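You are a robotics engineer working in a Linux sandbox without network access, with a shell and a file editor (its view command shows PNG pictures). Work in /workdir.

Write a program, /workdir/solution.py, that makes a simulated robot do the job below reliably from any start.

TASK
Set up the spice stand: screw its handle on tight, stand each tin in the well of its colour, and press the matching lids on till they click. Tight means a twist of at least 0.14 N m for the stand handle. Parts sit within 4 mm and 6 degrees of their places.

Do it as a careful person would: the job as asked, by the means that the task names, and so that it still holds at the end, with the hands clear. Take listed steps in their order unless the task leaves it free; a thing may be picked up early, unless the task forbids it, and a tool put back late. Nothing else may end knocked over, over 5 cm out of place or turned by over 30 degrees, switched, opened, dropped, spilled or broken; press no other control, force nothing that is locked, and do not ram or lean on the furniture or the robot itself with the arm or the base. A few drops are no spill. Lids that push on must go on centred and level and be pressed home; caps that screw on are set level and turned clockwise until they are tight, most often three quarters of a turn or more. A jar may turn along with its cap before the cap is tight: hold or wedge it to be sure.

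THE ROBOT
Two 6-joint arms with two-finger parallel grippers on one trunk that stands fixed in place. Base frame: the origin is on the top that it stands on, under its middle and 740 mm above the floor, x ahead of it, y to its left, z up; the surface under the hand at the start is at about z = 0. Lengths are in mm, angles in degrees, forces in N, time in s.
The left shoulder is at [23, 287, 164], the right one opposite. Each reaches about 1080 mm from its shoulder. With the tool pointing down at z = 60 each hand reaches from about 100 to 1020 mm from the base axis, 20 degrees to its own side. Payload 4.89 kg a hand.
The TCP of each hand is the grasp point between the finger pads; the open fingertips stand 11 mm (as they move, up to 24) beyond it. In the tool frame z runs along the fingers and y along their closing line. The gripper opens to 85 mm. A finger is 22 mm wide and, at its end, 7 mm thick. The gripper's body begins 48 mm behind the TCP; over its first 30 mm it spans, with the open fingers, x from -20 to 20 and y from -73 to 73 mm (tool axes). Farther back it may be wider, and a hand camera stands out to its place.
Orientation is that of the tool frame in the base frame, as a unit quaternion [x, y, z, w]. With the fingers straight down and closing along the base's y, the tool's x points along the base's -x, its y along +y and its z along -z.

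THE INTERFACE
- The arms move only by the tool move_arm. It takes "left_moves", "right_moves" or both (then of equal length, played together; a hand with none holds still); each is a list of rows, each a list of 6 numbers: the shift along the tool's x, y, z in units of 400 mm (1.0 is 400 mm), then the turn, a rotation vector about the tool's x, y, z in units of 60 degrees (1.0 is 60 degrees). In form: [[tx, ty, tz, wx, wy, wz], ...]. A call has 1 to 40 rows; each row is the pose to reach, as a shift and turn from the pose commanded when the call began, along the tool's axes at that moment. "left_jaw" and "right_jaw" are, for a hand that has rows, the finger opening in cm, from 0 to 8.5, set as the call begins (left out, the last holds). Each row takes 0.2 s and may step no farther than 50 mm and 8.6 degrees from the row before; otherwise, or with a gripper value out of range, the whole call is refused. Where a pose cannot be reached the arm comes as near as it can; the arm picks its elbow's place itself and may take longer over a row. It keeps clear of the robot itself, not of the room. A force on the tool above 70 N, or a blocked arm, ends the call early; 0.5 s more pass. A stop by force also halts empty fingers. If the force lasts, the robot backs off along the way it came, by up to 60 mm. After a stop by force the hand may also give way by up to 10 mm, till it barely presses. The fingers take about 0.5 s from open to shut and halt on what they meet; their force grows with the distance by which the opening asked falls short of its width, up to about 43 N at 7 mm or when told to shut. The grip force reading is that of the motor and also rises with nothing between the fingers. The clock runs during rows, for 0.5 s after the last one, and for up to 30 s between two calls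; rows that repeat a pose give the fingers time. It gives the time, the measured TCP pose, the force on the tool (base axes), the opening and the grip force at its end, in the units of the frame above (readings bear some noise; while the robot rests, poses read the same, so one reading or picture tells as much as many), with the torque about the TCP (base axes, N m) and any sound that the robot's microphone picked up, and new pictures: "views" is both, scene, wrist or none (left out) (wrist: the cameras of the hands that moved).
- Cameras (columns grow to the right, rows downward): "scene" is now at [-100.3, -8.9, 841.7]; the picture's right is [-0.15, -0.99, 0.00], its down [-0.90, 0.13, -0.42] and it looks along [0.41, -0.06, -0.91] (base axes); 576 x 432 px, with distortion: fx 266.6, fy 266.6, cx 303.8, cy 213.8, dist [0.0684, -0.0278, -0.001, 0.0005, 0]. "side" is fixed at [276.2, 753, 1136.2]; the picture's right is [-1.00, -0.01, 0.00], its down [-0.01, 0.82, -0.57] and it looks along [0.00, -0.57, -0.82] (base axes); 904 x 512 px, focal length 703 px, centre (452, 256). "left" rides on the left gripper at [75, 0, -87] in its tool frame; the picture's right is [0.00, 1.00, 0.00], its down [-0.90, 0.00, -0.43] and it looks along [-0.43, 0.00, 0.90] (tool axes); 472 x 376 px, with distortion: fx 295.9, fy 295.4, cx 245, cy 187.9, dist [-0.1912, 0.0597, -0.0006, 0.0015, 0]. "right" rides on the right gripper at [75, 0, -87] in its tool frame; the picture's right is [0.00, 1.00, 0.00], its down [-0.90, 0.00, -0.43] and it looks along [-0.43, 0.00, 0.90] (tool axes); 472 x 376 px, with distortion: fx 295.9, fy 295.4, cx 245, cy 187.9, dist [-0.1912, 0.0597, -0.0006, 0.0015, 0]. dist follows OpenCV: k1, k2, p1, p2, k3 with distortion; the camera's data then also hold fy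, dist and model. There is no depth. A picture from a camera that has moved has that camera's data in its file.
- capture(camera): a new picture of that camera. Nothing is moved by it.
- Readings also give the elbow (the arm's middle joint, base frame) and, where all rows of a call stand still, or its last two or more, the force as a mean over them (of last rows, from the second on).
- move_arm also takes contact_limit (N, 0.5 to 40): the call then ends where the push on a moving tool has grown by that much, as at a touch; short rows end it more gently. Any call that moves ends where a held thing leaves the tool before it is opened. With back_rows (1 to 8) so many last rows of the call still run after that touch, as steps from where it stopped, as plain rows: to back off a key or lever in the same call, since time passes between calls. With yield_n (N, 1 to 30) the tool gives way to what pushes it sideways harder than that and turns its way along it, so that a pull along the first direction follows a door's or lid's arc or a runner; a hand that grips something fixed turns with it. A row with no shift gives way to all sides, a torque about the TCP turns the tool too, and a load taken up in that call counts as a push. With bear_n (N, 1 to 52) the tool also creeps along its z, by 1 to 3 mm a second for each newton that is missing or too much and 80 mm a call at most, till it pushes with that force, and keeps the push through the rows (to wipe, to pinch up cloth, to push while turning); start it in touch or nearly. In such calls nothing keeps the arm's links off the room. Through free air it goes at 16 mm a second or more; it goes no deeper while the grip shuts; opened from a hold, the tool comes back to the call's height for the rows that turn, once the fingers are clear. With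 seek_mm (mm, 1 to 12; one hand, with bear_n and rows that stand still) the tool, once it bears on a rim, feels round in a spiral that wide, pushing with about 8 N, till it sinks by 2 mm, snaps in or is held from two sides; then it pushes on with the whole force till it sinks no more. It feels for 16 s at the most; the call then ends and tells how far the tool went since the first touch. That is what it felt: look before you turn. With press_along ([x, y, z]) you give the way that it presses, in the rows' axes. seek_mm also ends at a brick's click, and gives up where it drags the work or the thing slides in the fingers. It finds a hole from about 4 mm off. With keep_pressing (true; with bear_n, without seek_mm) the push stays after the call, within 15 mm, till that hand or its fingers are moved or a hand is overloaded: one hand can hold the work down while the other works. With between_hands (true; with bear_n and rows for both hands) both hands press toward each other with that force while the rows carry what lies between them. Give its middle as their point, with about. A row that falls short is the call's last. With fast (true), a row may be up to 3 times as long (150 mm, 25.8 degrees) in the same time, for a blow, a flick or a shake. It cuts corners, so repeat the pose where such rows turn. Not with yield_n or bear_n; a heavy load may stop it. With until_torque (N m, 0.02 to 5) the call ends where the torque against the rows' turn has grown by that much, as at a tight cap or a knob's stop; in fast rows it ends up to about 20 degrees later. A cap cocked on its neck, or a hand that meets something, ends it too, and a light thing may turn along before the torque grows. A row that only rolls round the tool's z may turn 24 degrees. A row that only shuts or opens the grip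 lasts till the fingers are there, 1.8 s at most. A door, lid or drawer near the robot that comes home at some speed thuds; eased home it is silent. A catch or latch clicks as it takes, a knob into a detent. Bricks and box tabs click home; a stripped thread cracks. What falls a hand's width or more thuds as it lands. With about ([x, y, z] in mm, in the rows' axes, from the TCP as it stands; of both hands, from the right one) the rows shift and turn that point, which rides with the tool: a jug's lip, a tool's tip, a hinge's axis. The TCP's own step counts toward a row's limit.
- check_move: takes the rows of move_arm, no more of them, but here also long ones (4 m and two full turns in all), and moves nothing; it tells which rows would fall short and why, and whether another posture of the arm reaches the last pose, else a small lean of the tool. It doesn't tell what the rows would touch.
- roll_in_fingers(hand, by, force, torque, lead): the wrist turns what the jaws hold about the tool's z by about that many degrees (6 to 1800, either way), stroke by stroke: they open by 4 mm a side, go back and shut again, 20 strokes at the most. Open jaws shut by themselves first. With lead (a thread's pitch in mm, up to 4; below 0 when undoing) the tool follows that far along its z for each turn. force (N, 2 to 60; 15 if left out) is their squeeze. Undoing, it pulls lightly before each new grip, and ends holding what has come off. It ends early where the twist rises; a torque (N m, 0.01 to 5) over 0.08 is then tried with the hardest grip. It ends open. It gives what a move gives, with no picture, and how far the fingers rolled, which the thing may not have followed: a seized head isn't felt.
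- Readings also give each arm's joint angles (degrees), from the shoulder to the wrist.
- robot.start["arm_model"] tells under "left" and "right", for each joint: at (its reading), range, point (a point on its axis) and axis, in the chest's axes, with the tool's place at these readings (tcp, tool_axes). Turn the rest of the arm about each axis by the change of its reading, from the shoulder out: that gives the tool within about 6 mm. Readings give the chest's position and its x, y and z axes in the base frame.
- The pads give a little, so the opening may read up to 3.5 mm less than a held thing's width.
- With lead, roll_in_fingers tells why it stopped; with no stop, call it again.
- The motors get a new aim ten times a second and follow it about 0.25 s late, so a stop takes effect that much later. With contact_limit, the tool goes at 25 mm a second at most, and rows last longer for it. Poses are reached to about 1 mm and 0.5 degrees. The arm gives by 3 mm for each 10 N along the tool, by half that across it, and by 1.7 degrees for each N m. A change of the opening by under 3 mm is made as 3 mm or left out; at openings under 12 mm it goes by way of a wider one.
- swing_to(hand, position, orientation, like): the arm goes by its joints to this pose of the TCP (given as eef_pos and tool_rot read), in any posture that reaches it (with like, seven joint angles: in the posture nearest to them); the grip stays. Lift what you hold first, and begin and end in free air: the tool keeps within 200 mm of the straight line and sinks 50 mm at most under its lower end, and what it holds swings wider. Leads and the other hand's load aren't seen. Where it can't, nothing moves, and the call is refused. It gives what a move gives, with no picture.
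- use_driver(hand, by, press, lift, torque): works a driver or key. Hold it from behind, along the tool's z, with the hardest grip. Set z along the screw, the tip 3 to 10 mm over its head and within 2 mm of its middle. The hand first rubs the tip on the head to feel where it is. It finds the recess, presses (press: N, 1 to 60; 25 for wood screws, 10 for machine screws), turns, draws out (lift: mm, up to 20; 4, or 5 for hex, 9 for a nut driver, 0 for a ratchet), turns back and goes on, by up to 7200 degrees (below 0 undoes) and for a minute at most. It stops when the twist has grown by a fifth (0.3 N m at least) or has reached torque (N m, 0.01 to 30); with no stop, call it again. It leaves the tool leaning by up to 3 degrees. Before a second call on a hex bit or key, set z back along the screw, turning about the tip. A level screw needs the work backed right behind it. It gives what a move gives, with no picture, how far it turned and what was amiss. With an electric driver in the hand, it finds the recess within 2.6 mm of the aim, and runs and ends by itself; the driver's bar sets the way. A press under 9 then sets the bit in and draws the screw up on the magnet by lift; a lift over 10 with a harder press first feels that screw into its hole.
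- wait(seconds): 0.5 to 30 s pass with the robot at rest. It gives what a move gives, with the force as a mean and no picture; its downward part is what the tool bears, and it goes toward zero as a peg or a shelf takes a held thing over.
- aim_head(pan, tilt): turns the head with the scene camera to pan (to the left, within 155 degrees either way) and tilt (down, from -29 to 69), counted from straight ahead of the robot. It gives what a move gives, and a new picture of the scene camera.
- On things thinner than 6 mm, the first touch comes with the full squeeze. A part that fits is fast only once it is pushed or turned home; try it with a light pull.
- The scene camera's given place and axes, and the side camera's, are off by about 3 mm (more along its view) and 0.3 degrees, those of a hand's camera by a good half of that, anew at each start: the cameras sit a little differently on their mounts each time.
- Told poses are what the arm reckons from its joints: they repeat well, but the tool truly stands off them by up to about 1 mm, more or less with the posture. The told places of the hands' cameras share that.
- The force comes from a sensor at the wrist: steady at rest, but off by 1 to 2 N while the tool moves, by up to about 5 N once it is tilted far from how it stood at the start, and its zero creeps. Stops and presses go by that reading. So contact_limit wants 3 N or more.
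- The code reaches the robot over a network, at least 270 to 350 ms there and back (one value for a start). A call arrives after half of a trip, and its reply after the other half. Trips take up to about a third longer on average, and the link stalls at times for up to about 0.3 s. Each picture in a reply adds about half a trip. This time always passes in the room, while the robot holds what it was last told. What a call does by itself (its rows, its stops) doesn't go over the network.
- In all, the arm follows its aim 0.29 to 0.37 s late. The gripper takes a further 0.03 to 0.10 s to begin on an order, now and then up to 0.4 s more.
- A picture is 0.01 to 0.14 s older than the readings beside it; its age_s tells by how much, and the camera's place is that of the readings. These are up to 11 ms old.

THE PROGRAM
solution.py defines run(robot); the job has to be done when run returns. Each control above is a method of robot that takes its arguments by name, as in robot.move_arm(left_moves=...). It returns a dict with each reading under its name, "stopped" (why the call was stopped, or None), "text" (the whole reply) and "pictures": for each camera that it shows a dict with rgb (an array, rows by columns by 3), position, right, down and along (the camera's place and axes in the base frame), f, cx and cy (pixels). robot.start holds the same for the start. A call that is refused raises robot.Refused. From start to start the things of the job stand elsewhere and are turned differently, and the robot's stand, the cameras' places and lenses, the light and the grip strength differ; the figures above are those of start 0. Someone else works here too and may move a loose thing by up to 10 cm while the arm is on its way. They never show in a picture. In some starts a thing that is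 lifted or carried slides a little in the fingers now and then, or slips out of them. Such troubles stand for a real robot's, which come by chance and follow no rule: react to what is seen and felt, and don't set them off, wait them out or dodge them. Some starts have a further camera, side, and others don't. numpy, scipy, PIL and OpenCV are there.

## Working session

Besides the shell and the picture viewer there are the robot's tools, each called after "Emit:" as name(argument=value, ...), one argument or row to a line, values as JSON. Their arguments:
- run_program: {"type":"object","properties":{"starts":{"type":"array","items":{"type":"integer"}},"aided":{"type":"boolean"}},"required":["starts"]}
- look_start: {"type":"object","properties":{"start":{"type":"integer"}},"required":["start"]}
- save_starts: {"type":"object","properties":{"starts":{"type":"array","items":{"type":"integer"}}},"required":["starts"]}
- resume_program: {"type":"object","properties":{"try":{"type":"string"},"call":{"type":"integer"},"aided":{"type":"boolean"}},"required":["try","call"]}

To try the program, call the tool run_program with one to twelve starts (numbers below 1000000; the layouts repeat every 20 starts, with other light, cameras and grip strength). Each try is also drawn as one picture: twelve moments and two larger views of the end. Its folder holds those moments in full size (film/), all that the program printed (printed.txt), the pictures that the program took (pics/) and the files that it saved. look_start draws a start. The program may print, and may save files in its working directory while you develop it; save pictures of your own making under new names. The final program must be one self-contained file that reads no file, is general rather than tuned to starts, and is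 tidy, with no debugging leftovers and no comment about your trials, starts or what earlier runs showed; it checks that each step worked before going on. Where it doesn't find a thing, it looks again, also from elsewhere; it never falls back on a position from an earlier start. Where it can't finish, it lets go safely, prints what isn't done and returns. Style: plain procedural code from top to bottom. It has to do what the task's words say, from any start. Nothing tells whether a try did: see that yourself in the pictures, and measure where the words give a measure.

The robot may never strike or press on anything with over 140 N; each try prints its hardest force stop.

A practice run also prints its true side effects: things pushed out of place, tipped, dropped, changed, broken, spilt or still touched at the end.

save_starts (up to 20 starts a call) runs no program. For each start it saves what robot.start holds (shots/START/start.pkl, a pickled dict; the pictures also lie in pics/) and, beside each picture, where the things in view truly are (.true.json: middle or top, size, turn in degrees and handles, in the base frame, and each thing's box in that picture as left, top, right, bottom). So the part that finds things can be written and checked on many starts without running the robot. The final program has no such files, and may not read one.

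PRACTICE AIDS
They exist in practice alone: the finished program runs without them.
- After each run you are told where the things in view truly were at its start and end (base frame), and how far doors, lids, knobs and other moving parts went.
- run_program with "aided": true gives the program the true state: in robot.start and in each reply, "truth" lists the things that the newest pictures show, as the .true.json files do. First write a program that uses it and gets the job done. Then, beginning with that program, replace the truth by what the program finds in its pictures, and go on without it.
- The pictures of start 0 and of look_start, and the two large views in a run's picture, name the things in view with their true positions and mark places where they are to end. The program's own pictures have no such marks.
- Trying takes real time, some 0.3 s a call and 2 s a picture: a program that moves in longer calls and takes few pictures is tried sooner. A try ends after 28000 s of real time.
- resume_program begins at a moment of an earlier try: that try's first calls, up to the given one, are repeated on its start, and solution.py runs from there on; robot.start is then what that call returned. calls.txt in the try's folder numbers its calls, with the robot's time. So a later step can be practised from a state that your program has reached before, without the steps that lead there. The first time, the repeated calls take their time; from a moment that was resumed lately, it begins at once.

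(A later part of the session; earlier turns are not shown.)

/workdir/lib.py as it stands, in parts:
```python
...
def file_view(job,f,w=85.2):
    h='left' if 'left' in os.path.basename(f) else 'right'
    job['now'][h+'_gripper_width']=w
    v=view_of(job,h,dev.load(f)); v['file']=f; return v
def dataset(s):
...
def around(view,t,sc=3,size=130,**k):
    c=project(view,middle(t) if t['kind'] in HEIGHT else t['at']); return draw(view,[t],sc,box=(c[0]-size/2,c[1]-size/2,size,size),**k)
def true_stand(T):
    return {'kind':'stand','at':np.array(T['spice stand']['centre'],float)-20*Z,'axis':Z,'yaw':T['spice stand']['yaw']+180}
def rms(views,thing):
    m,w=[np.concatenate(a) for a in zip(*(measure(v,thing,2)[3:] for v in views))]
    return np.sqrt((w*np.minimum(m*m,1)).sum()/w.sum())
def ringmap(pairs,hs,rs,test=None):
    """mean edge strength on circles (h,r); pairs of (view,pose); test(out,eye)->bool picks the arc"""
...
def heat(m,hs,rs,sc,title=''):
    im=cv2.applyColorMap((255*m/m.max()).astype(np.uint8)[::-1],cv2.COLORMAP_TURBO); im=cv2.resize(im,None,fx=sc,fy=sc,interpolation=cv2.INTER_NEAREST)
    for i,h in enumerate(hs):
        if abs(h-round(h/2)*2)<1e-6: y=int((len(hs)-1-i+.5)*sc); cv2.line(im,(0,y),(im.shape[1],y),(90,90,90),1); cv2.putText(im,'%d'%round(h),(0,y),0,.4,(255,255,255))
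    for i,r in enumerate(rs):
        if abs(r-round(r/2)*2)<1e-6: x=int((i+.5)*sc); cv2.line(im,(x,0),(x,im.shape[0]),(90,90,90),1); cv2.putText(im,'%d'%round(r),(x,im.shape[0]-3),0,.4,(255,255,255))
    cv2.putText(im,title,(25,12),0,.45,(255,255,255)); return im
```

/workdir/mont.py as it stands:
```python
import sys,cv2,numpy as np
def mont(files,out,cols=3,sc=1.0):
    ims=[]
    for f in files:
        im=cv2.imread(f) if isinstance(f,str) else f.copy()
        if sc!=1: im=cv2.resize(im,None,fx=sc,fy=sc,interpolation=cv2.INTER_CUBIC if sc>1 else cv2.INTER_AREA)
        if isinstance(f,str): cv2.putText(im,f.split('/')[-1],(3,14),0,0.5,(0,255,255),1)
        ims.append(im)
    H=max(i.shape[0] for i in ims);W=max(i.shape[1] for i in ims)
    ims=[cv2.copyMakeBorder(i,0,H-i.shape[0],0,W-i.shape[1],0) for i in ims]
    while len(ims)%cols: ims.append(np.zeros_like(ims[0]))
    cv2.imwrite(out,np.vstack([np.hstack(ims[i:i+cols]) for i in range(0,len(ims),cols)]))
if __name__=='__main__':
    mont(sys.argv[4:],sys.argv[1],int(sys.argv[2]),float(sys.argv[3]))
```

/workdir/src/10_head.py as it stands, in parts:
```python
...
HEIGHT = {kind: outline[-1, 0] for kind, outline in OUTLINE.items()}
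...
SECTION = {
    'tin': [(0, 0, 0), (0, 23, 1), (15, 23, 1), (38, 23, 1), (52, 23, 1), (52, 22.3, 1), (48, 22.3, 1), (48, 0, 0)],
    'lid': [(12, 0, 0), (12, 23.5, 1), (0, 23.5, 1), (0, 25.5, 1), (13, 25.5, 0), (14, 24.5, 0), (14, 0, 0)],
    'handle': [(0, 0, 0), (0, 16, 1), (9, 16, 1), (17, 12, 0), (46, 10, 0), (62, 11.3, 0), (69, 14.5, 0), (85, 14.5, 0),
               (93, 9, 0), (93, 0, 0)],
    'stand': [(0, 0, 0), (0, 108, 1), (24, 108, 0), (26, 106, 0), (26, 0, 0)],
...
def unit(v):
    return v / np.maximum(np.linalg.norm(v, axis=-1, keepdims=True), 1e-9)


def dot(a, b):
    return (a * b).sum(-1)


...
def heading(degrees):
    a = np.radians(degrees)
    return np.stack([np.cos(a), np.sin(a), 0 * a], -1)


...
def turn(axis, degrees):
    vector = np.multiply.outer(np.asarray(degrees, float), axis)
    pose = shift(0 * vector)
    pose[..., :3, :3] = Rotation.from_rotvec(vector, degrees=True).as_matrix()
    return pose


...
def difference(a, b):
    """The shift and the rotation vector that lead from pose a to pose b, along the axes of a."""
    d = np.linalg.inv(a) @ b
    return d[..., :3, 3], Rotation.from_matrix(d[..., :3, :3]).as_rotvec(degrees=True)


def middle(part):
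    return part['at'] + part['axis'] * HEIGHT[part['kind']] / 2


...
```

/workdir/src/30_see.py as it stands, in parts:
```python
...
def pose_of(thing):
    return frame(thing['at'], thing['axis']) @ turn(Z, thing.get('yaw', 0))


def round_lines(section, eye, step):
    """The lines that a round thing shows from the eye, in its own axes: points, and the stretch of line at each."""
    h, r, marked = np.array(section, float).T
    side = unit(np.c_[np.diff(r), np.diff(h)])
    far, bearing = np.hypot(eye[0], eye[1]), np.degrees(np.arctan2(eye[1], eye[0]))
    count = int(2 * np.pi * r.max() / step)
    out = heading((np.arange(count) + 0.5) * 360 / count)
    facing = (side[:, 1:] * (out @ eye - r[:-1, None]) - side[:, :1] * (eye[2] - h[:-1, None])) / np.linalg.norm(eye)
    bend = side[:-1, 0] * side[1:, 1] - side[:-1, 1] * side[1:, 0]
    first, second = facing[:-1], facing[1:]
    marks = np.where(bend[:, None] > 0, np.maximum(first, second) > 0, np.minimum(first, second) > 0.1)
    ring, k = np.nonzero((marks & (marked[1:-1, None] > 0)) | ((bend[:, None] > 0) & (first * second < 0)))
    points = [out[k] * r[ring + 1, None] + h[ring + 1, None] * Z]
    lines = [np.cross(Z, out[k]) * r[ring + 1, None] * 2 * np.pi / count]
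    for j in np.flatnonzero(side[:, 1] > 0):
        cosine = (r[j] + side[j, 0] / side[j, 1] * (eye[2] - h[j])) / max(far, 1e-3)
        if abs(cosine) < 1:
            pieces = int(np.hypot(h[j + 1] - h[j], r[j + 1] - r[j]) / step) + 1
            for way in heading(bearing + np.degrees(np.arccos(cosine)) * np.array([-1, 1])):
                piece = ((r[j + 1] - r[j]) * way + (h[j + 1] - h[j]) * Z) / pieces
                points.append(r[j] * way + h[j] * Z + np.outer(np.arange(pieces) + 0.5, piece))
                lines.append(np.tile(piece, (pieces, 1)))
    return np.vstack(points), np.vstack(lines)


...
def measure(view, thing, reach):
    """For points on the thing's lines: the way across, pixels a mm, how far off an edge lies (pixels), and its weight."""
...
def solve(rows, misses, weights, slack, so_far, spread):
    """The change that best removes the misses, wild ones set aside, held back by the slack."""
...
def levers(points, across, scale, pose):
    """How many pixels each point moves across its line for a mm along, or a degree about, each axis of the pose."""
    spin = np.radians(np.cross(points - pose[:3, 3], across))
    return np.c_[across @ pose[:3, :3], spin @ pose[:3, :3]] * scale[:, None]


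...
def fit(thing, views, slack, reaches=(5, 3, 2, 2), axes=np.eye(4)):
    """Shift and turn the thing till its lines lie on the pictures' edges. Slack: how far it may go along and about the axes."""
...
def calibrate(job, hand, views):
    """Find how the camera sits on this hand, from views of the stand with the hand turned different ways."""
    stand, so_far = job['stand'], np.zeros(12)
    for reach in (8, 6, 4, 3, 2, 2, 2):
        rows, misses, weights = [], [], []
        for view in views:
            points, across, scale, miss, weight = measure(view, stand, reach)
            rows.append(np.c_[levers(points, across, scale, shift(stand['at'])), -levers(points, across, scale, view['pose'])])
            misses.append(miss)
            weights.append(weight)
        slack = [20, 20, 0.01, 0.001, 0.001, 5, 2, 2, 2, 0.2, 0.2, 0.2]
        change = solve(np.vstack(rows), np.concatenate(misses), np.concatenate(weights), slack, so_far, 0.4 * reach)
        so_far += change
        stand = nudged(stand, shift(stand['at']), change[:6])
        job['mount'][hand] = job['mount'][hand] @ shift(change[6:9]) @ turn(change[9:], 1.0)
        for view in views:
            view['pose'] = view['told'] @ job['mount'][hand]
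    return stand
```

```bash
cd /workdir && python3 - <<'E'
import re
s=open('src/10_head.py').read()
s=re.sub(r"    'stand': \[.*\n    'well'.*\n    'disc'.*\n","""    'stand': [(1.5, 0, 0), (1.5, 107.7, 0), (21.4, 108, 0), (26, 103, 0), (26, 0, 0)],
    'well': [(26, 27.5, 0), (23.4, 24.35, 0), (13, 23.6, 1), (13, 0, 0)],
    'disc': [(26.3, 20, 0), (26.3, 16.1, 1), (26.3, 0, 0)],
""",s)
open('src/10_head.py','w').write(s)
s=open('src/30_see.py').read()
s=s.replace("np.minimum(first, second) > 0.1)","np.minimum(first, second) > 0.03)").replace("5, 2, 2, 2, 0.2","5, 1.5, 1.5, 3, 0.2")
open('src/30_see.py','w').write(s)
E
cat >> lib.py <<'E'
def calibrated(s):
    job,V,T=dataset(s)
    for h,vs in (('left',V[2:6]),('right',V[8:12])):
        job['stand']=true_stand(T); job['stand']=calibrate(job,h,vs)
    for v in V: v['pose']=v['told']@job['mount'][v['hand']]
    return job,V,T
def short(n): return n.replace(' spice tin',' tin').replace(' tin lid',' lid').replace('stand handle','handle')
def true_parts(T):
    return {short(n):{'kind':short(n).split()[-1],'c':np.array(t['centre'],float),'tilt':t['tilt'],'yaw_':t['yaw']} for n,t in T.items() if short(n).split()[-1] in HEIGHT}
def upright(p): return {'kind':p['kind'],'at':p['c']-Z*HEIGHT[p['kind']]/2,'axis':Z}
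FLAT=[10,10,.01,.001,.001,.001]
E
cat > /tmp/t.py <<'E'
exec(open('/workdir/lib.py').read())
job,V,T=calibrated(0); P=true_parts(T)
print({h:np.r_[difference(np.eye(4),m)].round(2) for h,m in job['mount'].items()})
R='runs/008_start0/pics/'
sets={'purple tin':[(R+'071_left.png',62),(R+'075_left.png',62)],'green tin':[(R+'123_left.png',62),(R+'127_left.png',62)],'black tin':[(R+'071_left.png',62),(R+'075_left.png',62),(R+'123_left.png',62)],
'purple lid':[(R+'093_right.png',67),(R+'096_right.png',67)],'green lid':[(R+'093_right.png',67),(R+'142_right.png',67),(R+'145_right.png',67)],'black lid':[(R+'093_right.png',67),(R+'096_right.png',67)]}
pairs={'tin':[],'lid':[]}; ims=[]
for n,fs in sets.items():
    vs=[file_view(job,f,w) for f,w in fs]
    t=fit(upright(P[n]),vs,FLAT); print(n,(middle(t)-P[n]['c']).round(2),rms(vs,t),[ (fit(t,[v],FLAT)['at']-t['at']).round(2) for v in vs])
    pairs[t['kind']]+=[(v,pose_of(t)) for v in vs]; ims.append(around(vs[-1] if 'black' not in n else vs[1],t,2.3,mask=False))
far=lambda o,e:o@unit(e*[1,1,0])<-.3
near=lambda o,e:o@unit(e*[1,1,0])>.3
rs=np.arange(18,28.1,.2); hs=np.arange(-3,56.1,.5)
H=[heat(ringmap(pairs['tin'],hs,rs,near),hs,rs,5,'tin near')]
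hs=np.arange(42,56.1,.2); H+=[heat(ringmap(pairs['tin'],hs,rs,t),hs,rs,6,n) for t,n in((far,'tin far'),(near,'tin near'))]
hs=np.arange(-3,17.1,.2); H+=[heat(ringmap(pairs['lid'],hs,rs,t),hs,rs,6,n) for t,n in((far,'lid far'),(near,'lid near'))]
mont(H,'v/a.png',5); mont(ims,'v/b.png',6)
E
time python3 /tmp/t.py; python3 mont.py v/c.png 1 1 v/a.png v/b.png; python3 -c "
import cv2; im=cv2.imread('/workdir/v/c.png'); cv2.imwrite('/workdir/v/c.png',im[:910])"
```

```text
{'left': array([-1.9 ,  0.48,  3.22, -0.2 ,  0.12,  0.03]), 'right': array([-0.39,  0.95,  0.55, -0.07, -0.04, -0.12])}
purple tin [ 0.   -1.06 -0.  ] 0.7518892212581209 [array([-0.03, -0.21, -0.  ]), array([-0.18, -0.11, -0.  ])]
green tin [ 0.77 -0.46 -0.  ] 0.7569349440158468 [array([ 0.73,  0.38, -0.  ]), array([-0.13, -0.06, -0.  ])]
black tin [ 0.33 -0.8   0.  ] 0.7495497592916756 [array([ 0.42, -0.16,  0.  ]), array([ 0.03, -0.15,  0.  ]), array([ 0.61,  0.84, -0.  ])]
purple lid [ 1.3   0.47 -0.  ] 0.6493692893642866 [array([-0.06, -0.62, -0.  ]), array([-0.01,  0.03, -0.  ])]
green lid [ 1.33  0.51 -0.  ] 0.607529694089968 [array([-0.16, -0.21, -0.  ]), array([ 0.01, -0.66, -0.  ]), array([ 0.02,  0.12, -0.  ])]
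black lid [ 0.34 -0.02 -0.  ] 0.6524791374029639 [array([ 0.2 , -0.13, -0.  ]), array([-0.06,  0.32, -0.  ])]
real	0m3.007s
user	0m4.399s
sys	0m0.240s
```

View /workdir/v/c.png

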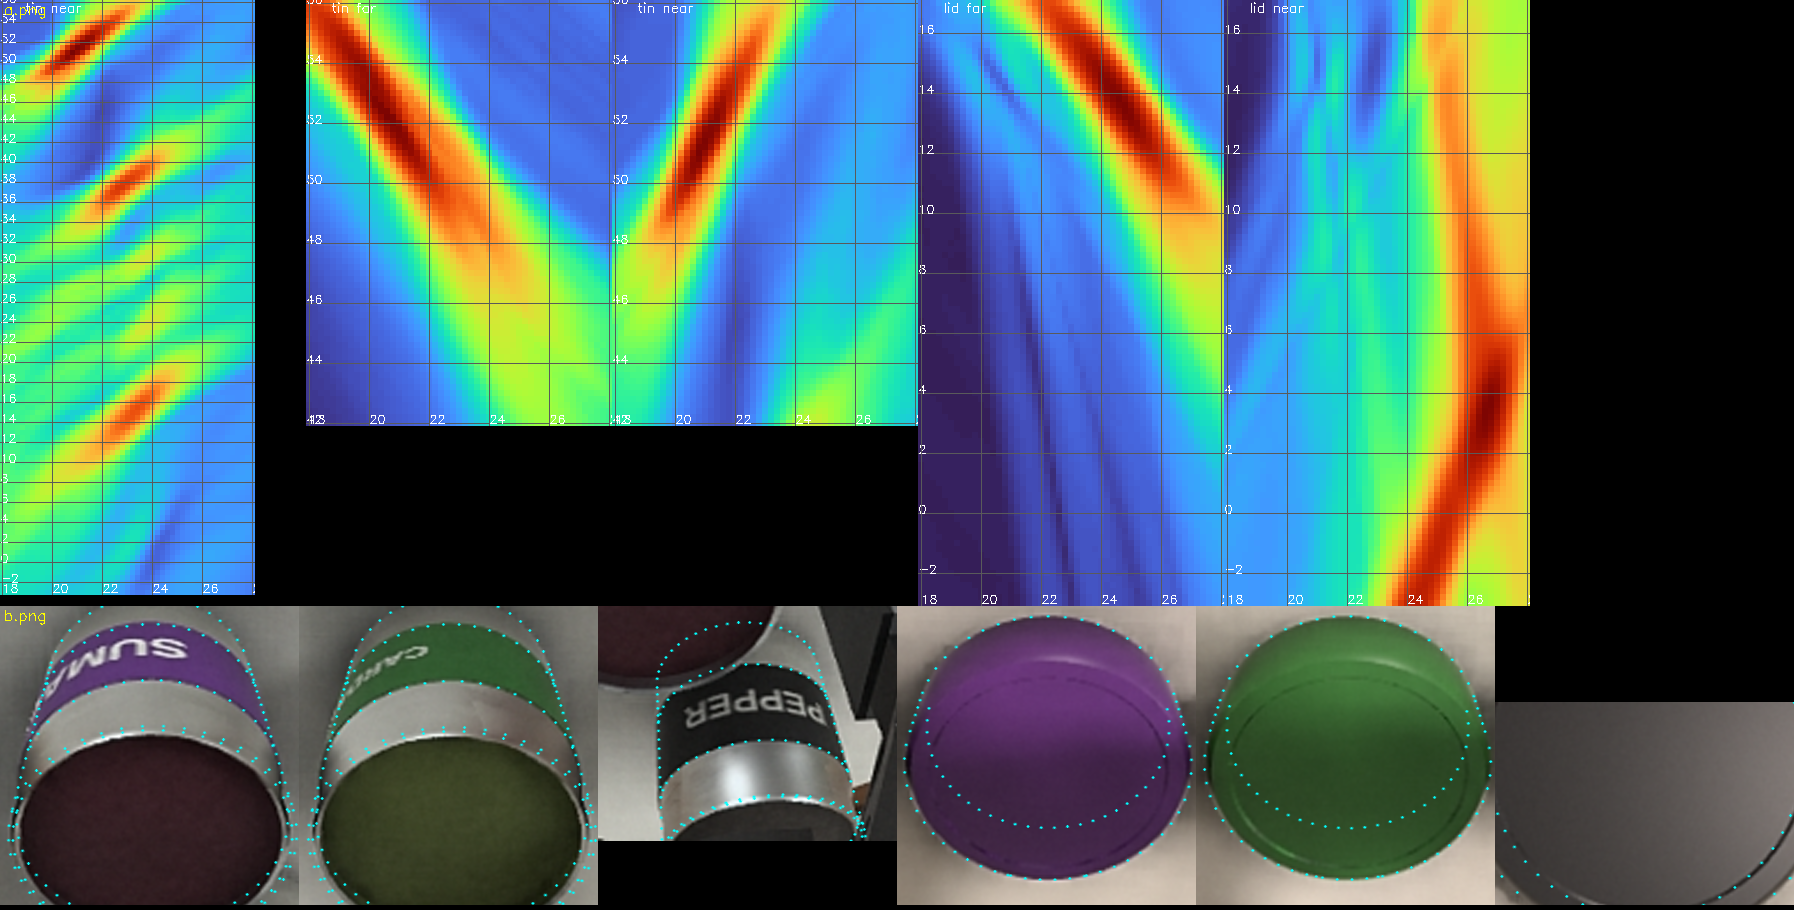

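```bash
cd /workdir && python3 - <<'E'
import re
s=open('src/10_head.py').read()
s=re.sub(r"    'tin': \[\(0, 0, 0.*\n    'lid'.*\n","""    'tin': [(0.5, 0, 0), (0.5, 22.5, 1), (14, 23, 1), (38, 23, 1), (52, 22.4, 0), (52, 21.3, 1), (52, 0, 0)],
    'lid': [(0, 0, 0), (0, 23.3, 1), (0, 25.4, 1), (13, 25.2, 0), (14, 24, 0), (14, 0, 0)],
""",s)
open('src/10_head.py','w').write(s)
E
cat > geo.py <<'E'
def refine_section(kind,items,free,iters=4,prior=.5):
    """items: list of [thing,views,slack,axes]; free: list of (row,col)"""
    for it in range(iters):
        S=np.array(SECTION[kind],float); H=np.eye(len(free))/prior**2; b=np.zeros(len(free)); res=[[] for _ in S]
        for item in items:
            t,vs,sl,ax=item; t=item[0]=fit(t,vs,sl,(3,2,2) if it==0 else (2,),ax); pose=pose_of(t)
            P,A,sc,m,w=map(np.concatenate,zip(*(measure(v,t,2) for v in vs)))
            if len(P)<10: continue
            L=(P-pose[:3,3])@pose[:3,:3]; Al=A@pose[:3,:3]; hr=np.c_[L[:,2],np.hypot(L[:,0],L[:,1])]
            d=np.linalg.norm(hr[:,None]-S[:,:2],axis=-1); share=(d<1e-3).astype(float)
            for i in np.flatnonzero(share.sum(1)==0):
                j=np.argmin(d[i,:-1]+d[i,1:]-np.linalg.norm(np.diff(S[:,:2],axis=0),axis=1)); share[i,j],share[i,j+1]=d[i,j+1]/(d[i,j]+d[i,j+1]),d[i,j]/(d[i,j]+d[i,j+1])
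            g=np.stack([share[:,r]*sc*(Al[:,2] if c==0 else dot(Al,unit(L*[1,1,0]))) for r,c in free],1)
            piv=ax.copy(); piv[:3,3]=middle(t); R=np.c_[levers(P,A,sc,piv),g]; W=w/(1+(m/.8)**2)**2
            N=R.T@(R*W[:,None]); y=R.T@(W*m); A_=N[:6,:6]+np.diag(1/np.square(sl))
            H+=N[6:,6:]-N[6:,:6]@np.linalg.solve(A_,N[:6,6:]); b+=y[6:]-N[6:,:6]@np.linalg.solve(A_,y[:6])
            for r in range(len(S)): res[r].append(np.c_[m,w][share[:,r]==1])
        for (r,c),x in zip(free,np.linalg.solve(H,b)): S[r,c]+=x
        SECTION[kind]=S
    print(kind,[tuple(round(float(x),2) for x in r) for r in S]); res=[np.vstack(r) for r in res]
    print('   rms',[(len(r),round(float(r[:,1].mean()),2),round(float(np.sqrt((r[:,1]*np.minimum(r[:,0]**2,1)).sum()/r[:,1].sum())),2)) for r in res if len(r)])
E
cat > /tmp/t.py <<'E'
exec(open('/workdir/lib.py').read()); exec(open('/workdir/geo.py').read())
job,V,T=calibrated(0); P=true_parts(T); I=np.eye(4)
R='runs/008_start0/pics/'
sets={'purple tin':[(R+'071_left.png',62),(R+'075_left.png',62)],'green tin':[(R+'123_left.png',62),(R+'127_left.png',62)],'black tin':[(R+'071_left.png',62),(R+'123_left.png',62)],
'purple lid':[(R+'093_right.png',67),(R+'096_right.png',67)],'green lid':[(R+'093_right.png',67),(R+'142_right.png',67),(R+'145_right.png',67)],'black lid':[(R+'093_right.png',67),(R+'096_right.png',67)]}
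close={'tin':[],'lid':[]}; far={'tin':[],'lid':[]}
for n,fs in sets.items():
    vs=[file_view(job,f,w) for f,w in fs]; t=fit(upright(P[n]),vs,FLAT); close[t['kind']].append([t,vs,FLAT,I])
for s in range(20):
    job,V,T=calibrated(s)
    for n,p in true_parts(T).items():
        if p['tilt']==0 and p['kind']!='handle':
            for vs in (V[:6],V[6:]): far[p['kind']].append([fit(upright(p),vs,FLAT),vs,FLAT,I])
S0=dict(SECTION)
for D in (close,far):
    SECTION.update(S0)
    refine_section('tin',D['tin'],[(1,1),(2,0),(2,1),(3,0),(4,1),(5,1),(5,0)])
    refine_section('lid',D['lid'],[(2,0),(2,1),(3,0),(3,1)])
E
time python3 /tmp/t.py
```

```text
tin [(0.5, 0.0, 0.0), (0.5, 22.58, 1.0), (14.96, 23.24, 1.0), (38.12, 23.0, 1.0), (52.0, 22.3, 0.0), (51.68, 21.1, 1.0), (52.0, 0.0, 0.0)]
   rms [(160, 0.38, 0.53), (172, 0.77, 0.25), (178, 0.89, 0.37), (223, 0.7, 0.79), (400, 0.91, 0.46)]
lid [(0.0, 0.0, 0.0), (0.0, 23.3, 1.0), (-0.4, 24.79, 1.0), (14.0, 24.85, 0.0), (14.0, 24.0, 0.0), (14.0, 0.0, 0.0)]
   rms [(166, 0.85, 0.3), (364, 0.93, 0.41)]
tin [(0.5, 0.0, 0.0), (0.5, 21.95, 1.0), (16.06, 23.12, 1.0), (38.74, 23.0, 1.0), (52.0, 21.12, 0.0), (52.65, 20.86, 1.0), (52.0, 0.0, 0.0)]
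   rms [(7382, 0.36, 0.76), (7682, 0.68, 0.37), (8244, 0.68, 0.56), (3261, 0.74, 0.51), (12478, 0.72, 0.43)]
lid [(0.0, 0.0, 0.0), (0.0, 23.3, 1.0), (0.75, 24.82, 1.0), (14.3, 24.69, 0.0), (14.0, 24.0, 0.0), (14.0, 0.0, 0.0)]
   rms [(11139, 0.67, 0.4), (10746, 0.71, 0.34)]
real	0m34.302s
user	0m31.481s
sys	0m1.729s
```

```bash
cd /workdir && python3 - <<'E'
import re
s=open('src/10_head.py').read()
s=re.sub(r"    'tin': \[\(0.5, 0, 0.*\n    'lid'.*\n","""    'tin': [(0.5, 0, 0), (0.5, 22.5, 1), (15.3, 23.1, 1), (38.3, 23, 1), (48.5, 22.6, 0), (52, 21.1, 1), (52, 0, 0)],
    'lid': [(0, 0, 0), (0, 24.8, 1), (14, 24.8, 0), (14, 0, 0)],
""",s)
open('src/10_head.py','w').write(s)
E
cat > /tmp/t.py <<'E'
exec(open('/workdir/lib.py').read())
job,V,T=calibrated(0); P=true_parts(T)
fs=[f for f in sorted(glob.glob('runs/005_start0/pics/*right.png')) if '000_' not in f]+['runs/008_start0/pics/063_right.png']
ims=[]
for f in fs:
    im=cv2.imread(f)[60:330,120:370].copy(); im=cv2.resize(im,None,fx=1.4,fy=1.4,interpolation=cv2.INTER_CUBIC); cv2.putText(im,f[-13:],(3,14),0,.5,(0,255,255)); ims.append(im)
mont(ims,'v/a.png',5)
print(P['handle']); print(open('runs/005_start0/printed.txt').read()[:2500])
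E
python3 /tmp/t.py | cut -c1-330
```

```text
{'kind': 'handle', 'c': array([ 249., -416.,   21.]), 'tilt': 83, 'yaw_': -156.0}
handle [('right', 0, np.int64(13))] 1 0.007887601852416992
down t 12.3 pos [253.4, -410.9, 37.1] F [0.5, -0.2, -0.5] M [-0.04, 0.06, -0.02] w 36.0 0.1 stop None {} []
shut t 14.3 pos [253.4, -410.9, 37.2] F [0.3, 0.3, 0.0] M [-0.08, 0.06, -0.01] w 21.1 43.1 stop None {} []
lift t 15.7 pos [252.6, -410.6, 107.2] F [0.2, 0.1, -1.5] M [-0.09, 0.01, 0.0] w 20.9 42.4 stop None {} [('stand handle', [248.0, -416.0, 91.0], -155.0, 83)]
[('right', 0, np.int64(159)), ('right', 0, np.int64(183)), ('right', 0, np.int64(182)), ('right', 0, np.int64(160)), ('right', 0, np.int64(158))] 53 0.04892849922180176
touch t 23.8 pos [539.4, -461.3, 54.4] F [-0.2, 0.9, 2.7] M [-0.13, 0.08, -0.07] w 20.9 43.0 stop stopped in row 1 (right hand): the force on the tool changed by as much as was asked; the commanded pose now lies on the row's line, as far along as the tool got {'stopped in row 1 (right hand)': "the force on the tool changed by as
away t 26.8 pos [489.2, -510.4, 93.7] F [-0.5, 0.3, 1.4] M [-0.13, 0.11, -0.1] w 45.6 0.0 stop None {} [('stand handle', [550.0, -450.0, 47.0], -165.0, 0)]
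handle [('right', 0, np.int64(19)), ('right', 0, np.int64(18)), ('right', 0, np.int64(20)), ('right', 0, np.int64(17)), ('right', 0, np.int64(21))] 23 0.015825510025024414
down t 35.3 pos [550.4, -450.3, 89.3] F [-0.6, -0.3, -0.1] M [0.03, -0.11, 0.0] w 45.6 0.0 stop None {} []
shut t 37.4 pos [550.3, -450.4, 89.3] F [-0.3, -0.6, 0.0] M [0.09, -0.06, 0.0] w 28.8 42.8 stop None {} []
lift t 38.8 pos [550.5, -450.2, 158.9] F [-0.1, -0.4, -1.0] M [0.05, -0.01, -0.03] w 28.8 43.0 stop None {} [('stand handle', [550.0, -450.0, 116.0], -165.0, 0)]
[('right', 0, np.int64(16)), ('right', 0, np.int64(15)), ('right', 0, np.int64(17)), ('right', 0, np.int64(14)), ('right', 0, np.int64(18))] 22 0.010307073593139648
in 20 t 45.9 pos [290.6, -36.4, 140.3] F [0.0, -0.4, 0.0] M [0.03, -0.03, 0.02] w 28.8 43.2 stop None {} [('stand handle', [290.0, -36.0, 98.0], -102.0, 1)]
in 18 t 47.1 pos [291.0, -35.2, 139.0] F [-0.2, -0.4, -0.2] M [0.05, -0.06, 0.02] w 28.8 42.8 stop None {} [('stand handle', [291.0, -35.0, 96.0], -101.0, 0)]
in 16 t 48.3 pos [290.7, -36.0, 137.0] F [-0.3, 0.0, -0.4] M [0.0, -0.08, 0.02] w 28.8 43.3 stop None {} [('stand handle', [291.0, -36.0, 94.0], -102.0, 0)]
in 14 t 49.5 pos [289.8, -36.0, 134.7] F [0.2, 0.0, -0.3] M [-0.02, -0.01, 0
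```

View /workdir/v/a.png

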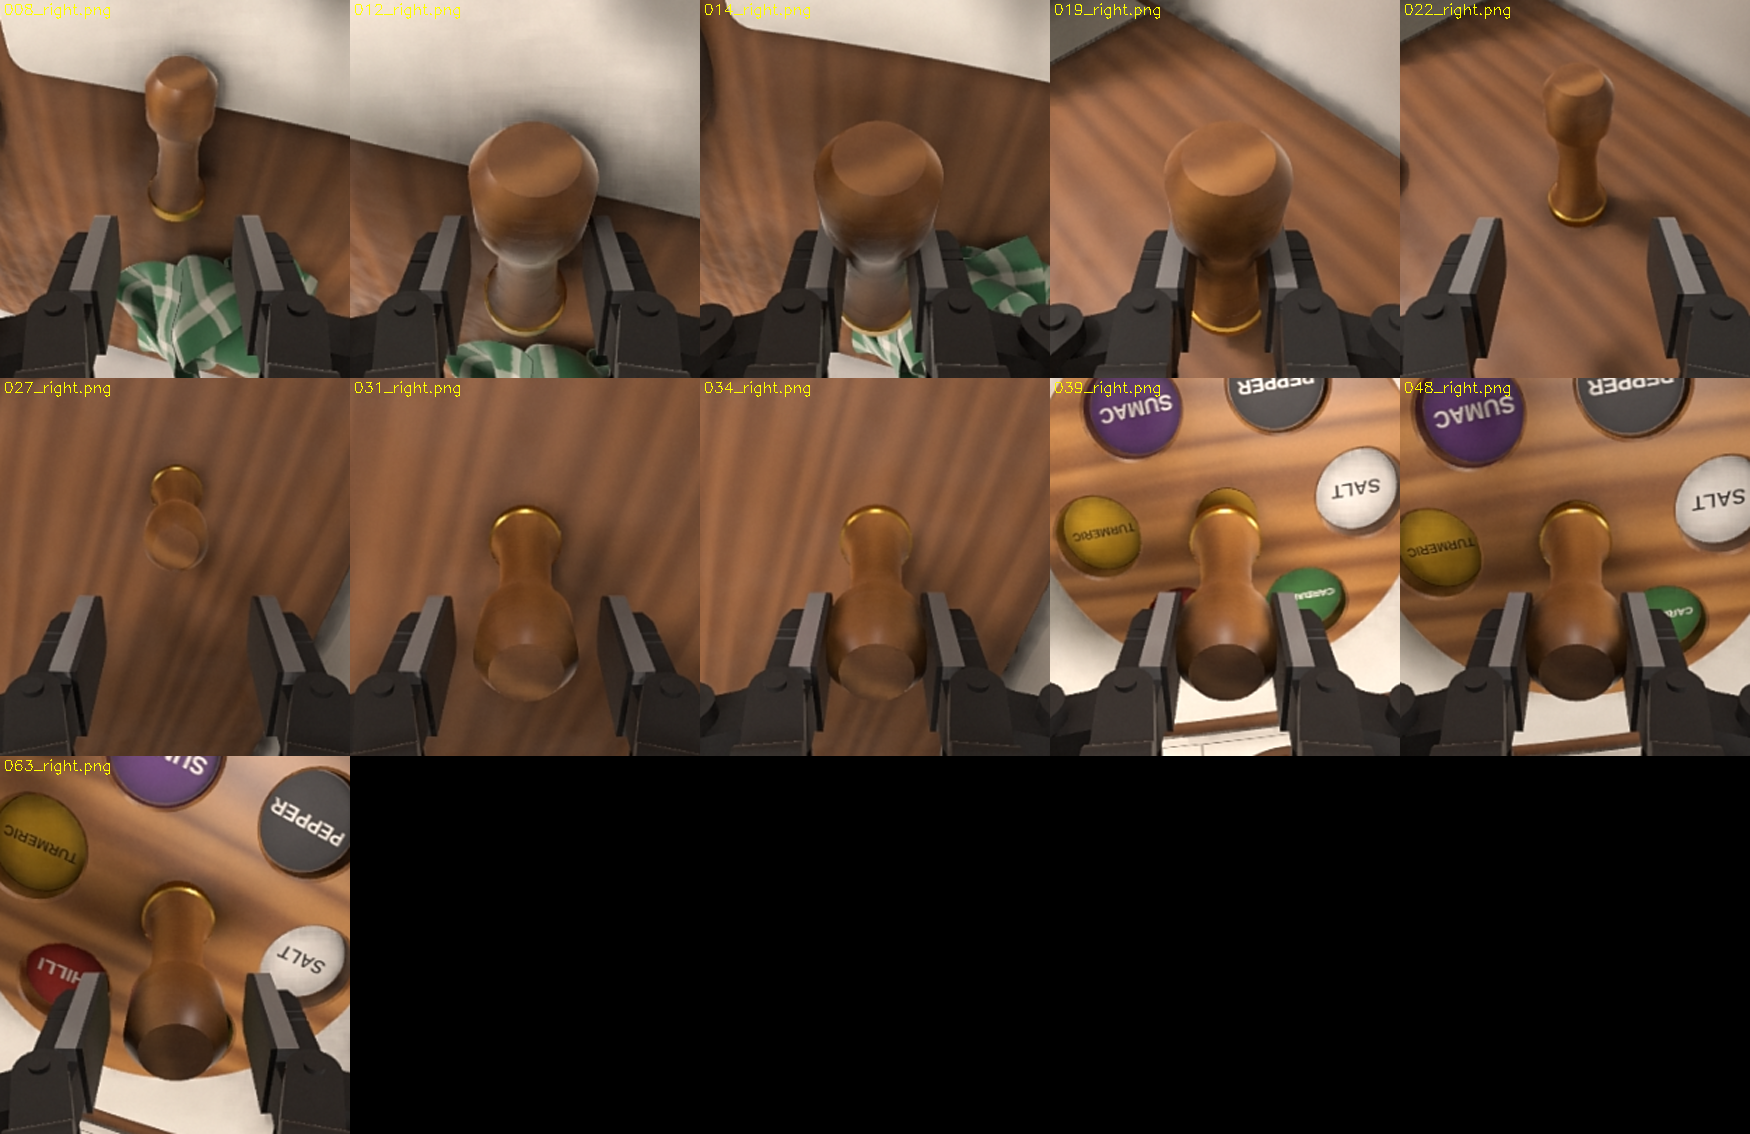

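```bash
cd /workdir && cat > /tmp/t.py <<'E'
exec(open('/workdir/lib.py').read()); exec(open('/workdir/geo.py').read())
job,V,T=calibrated(0); P=true_parts(T); I=np.eye(4)
SECTION['handle']=[(0,0,0),(0,16,1),(4,16,1),(4.1,15,0),(17,12,0),(46,10,0),(60,11.3,0),(70,14,0),(84,14.5,0),(93,9,1),(93,0,0)]
R='runs/005_start0/pics/'
FREE=[8,8,8,8,8,8]
ax=unit(heading(85)*np.sin(np.radians(83))+Z*np.cos(np.radians(83)))
lying=[file_view(job,R+'008_right.png',36),file_view(job,R+'012_right.png',36)]
d=-(lying[1]['tool']@np.linalg.inv(turn(Y,240)))[:3,2]; d=d*np.sign(d[1]); print(d)
items=[[{'kind':'handle','at':P['handle']['c']-46.5*d,'axis':d},lying+[file_view(job,f) for f in sorted(glob.glob('runs/003_start0/pics/*right.png'))[1:]]+V[6:8],FREE,I],
 [{'kind':'handle','at':np.array([550.,-450,0]),'axis':Z},[file_view(job,R+f'{k}_right.png',45.6) for k in('022','027','031')],FLAT,I],
 [{'kind':'handle','at':job['stand']['at']+26.5*Z,'axis':Z},[file_view(job,'runs/008_start0/pics/'+f,w) for f,w in(('063_right.png',42),('084_left.png',56),('118_right.png',62),('133_left.png',45))],FLAT,I]]
for it in items: it[0]=fit(it[0],it[1],it[2],(8,5,3))
refine_section('handle',items,[(1,1),(2,0),(2,1),(3,1),(4,0),(4,1),(5,0),(5,1),(6,0),(6,1),(7,0),(7,1),(8,0),(8,1),(9,0),(9,1)],8,1)
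ims=[]
for t,vs,_,_ in items:
    print(middle(t).round(1),t['axis'].round(3))
    for v in vs:
        if len(measure(v,t,2)[0])>20: ims.append(around(v,t,2,170,mask=False,step=2.5))
mont(ims[:15],'v/a.png',5)
E
python3 /tmp/t.py | cut -c1-330
```

```text
[-2.98062229e-04  9.92038057e-01  1.25938099e-01]
handle [(0.0, 0.0, 0.0), (0.0, 15.78, 1.0), (6.15, 16.14, 1.0), (4.1, 16.53, 0.0), (17.14, 10.91, 0.0), (45.22, 9.04, 0.0), (60.06, 10.91, 0.0), (69.06, 14.24, 0.0), (84.92, 14.49, 0.0), (92.43, 9.85, 1.0), (93.0, 0.0, 0.0)]
   rms [(248, 0.55, 0.67), (98, 0.52, 0.82), (135, 0.52, 0.72), (541, 0.39, 0.69)]
[ 250.8 -415.7   21.6] [0.02  0.992 0.122]
[ 551.1 -449.4   46.5] [0. 0. 1.]
[290.4 -35.9  83. ] [ 0. -0.  1.]
```

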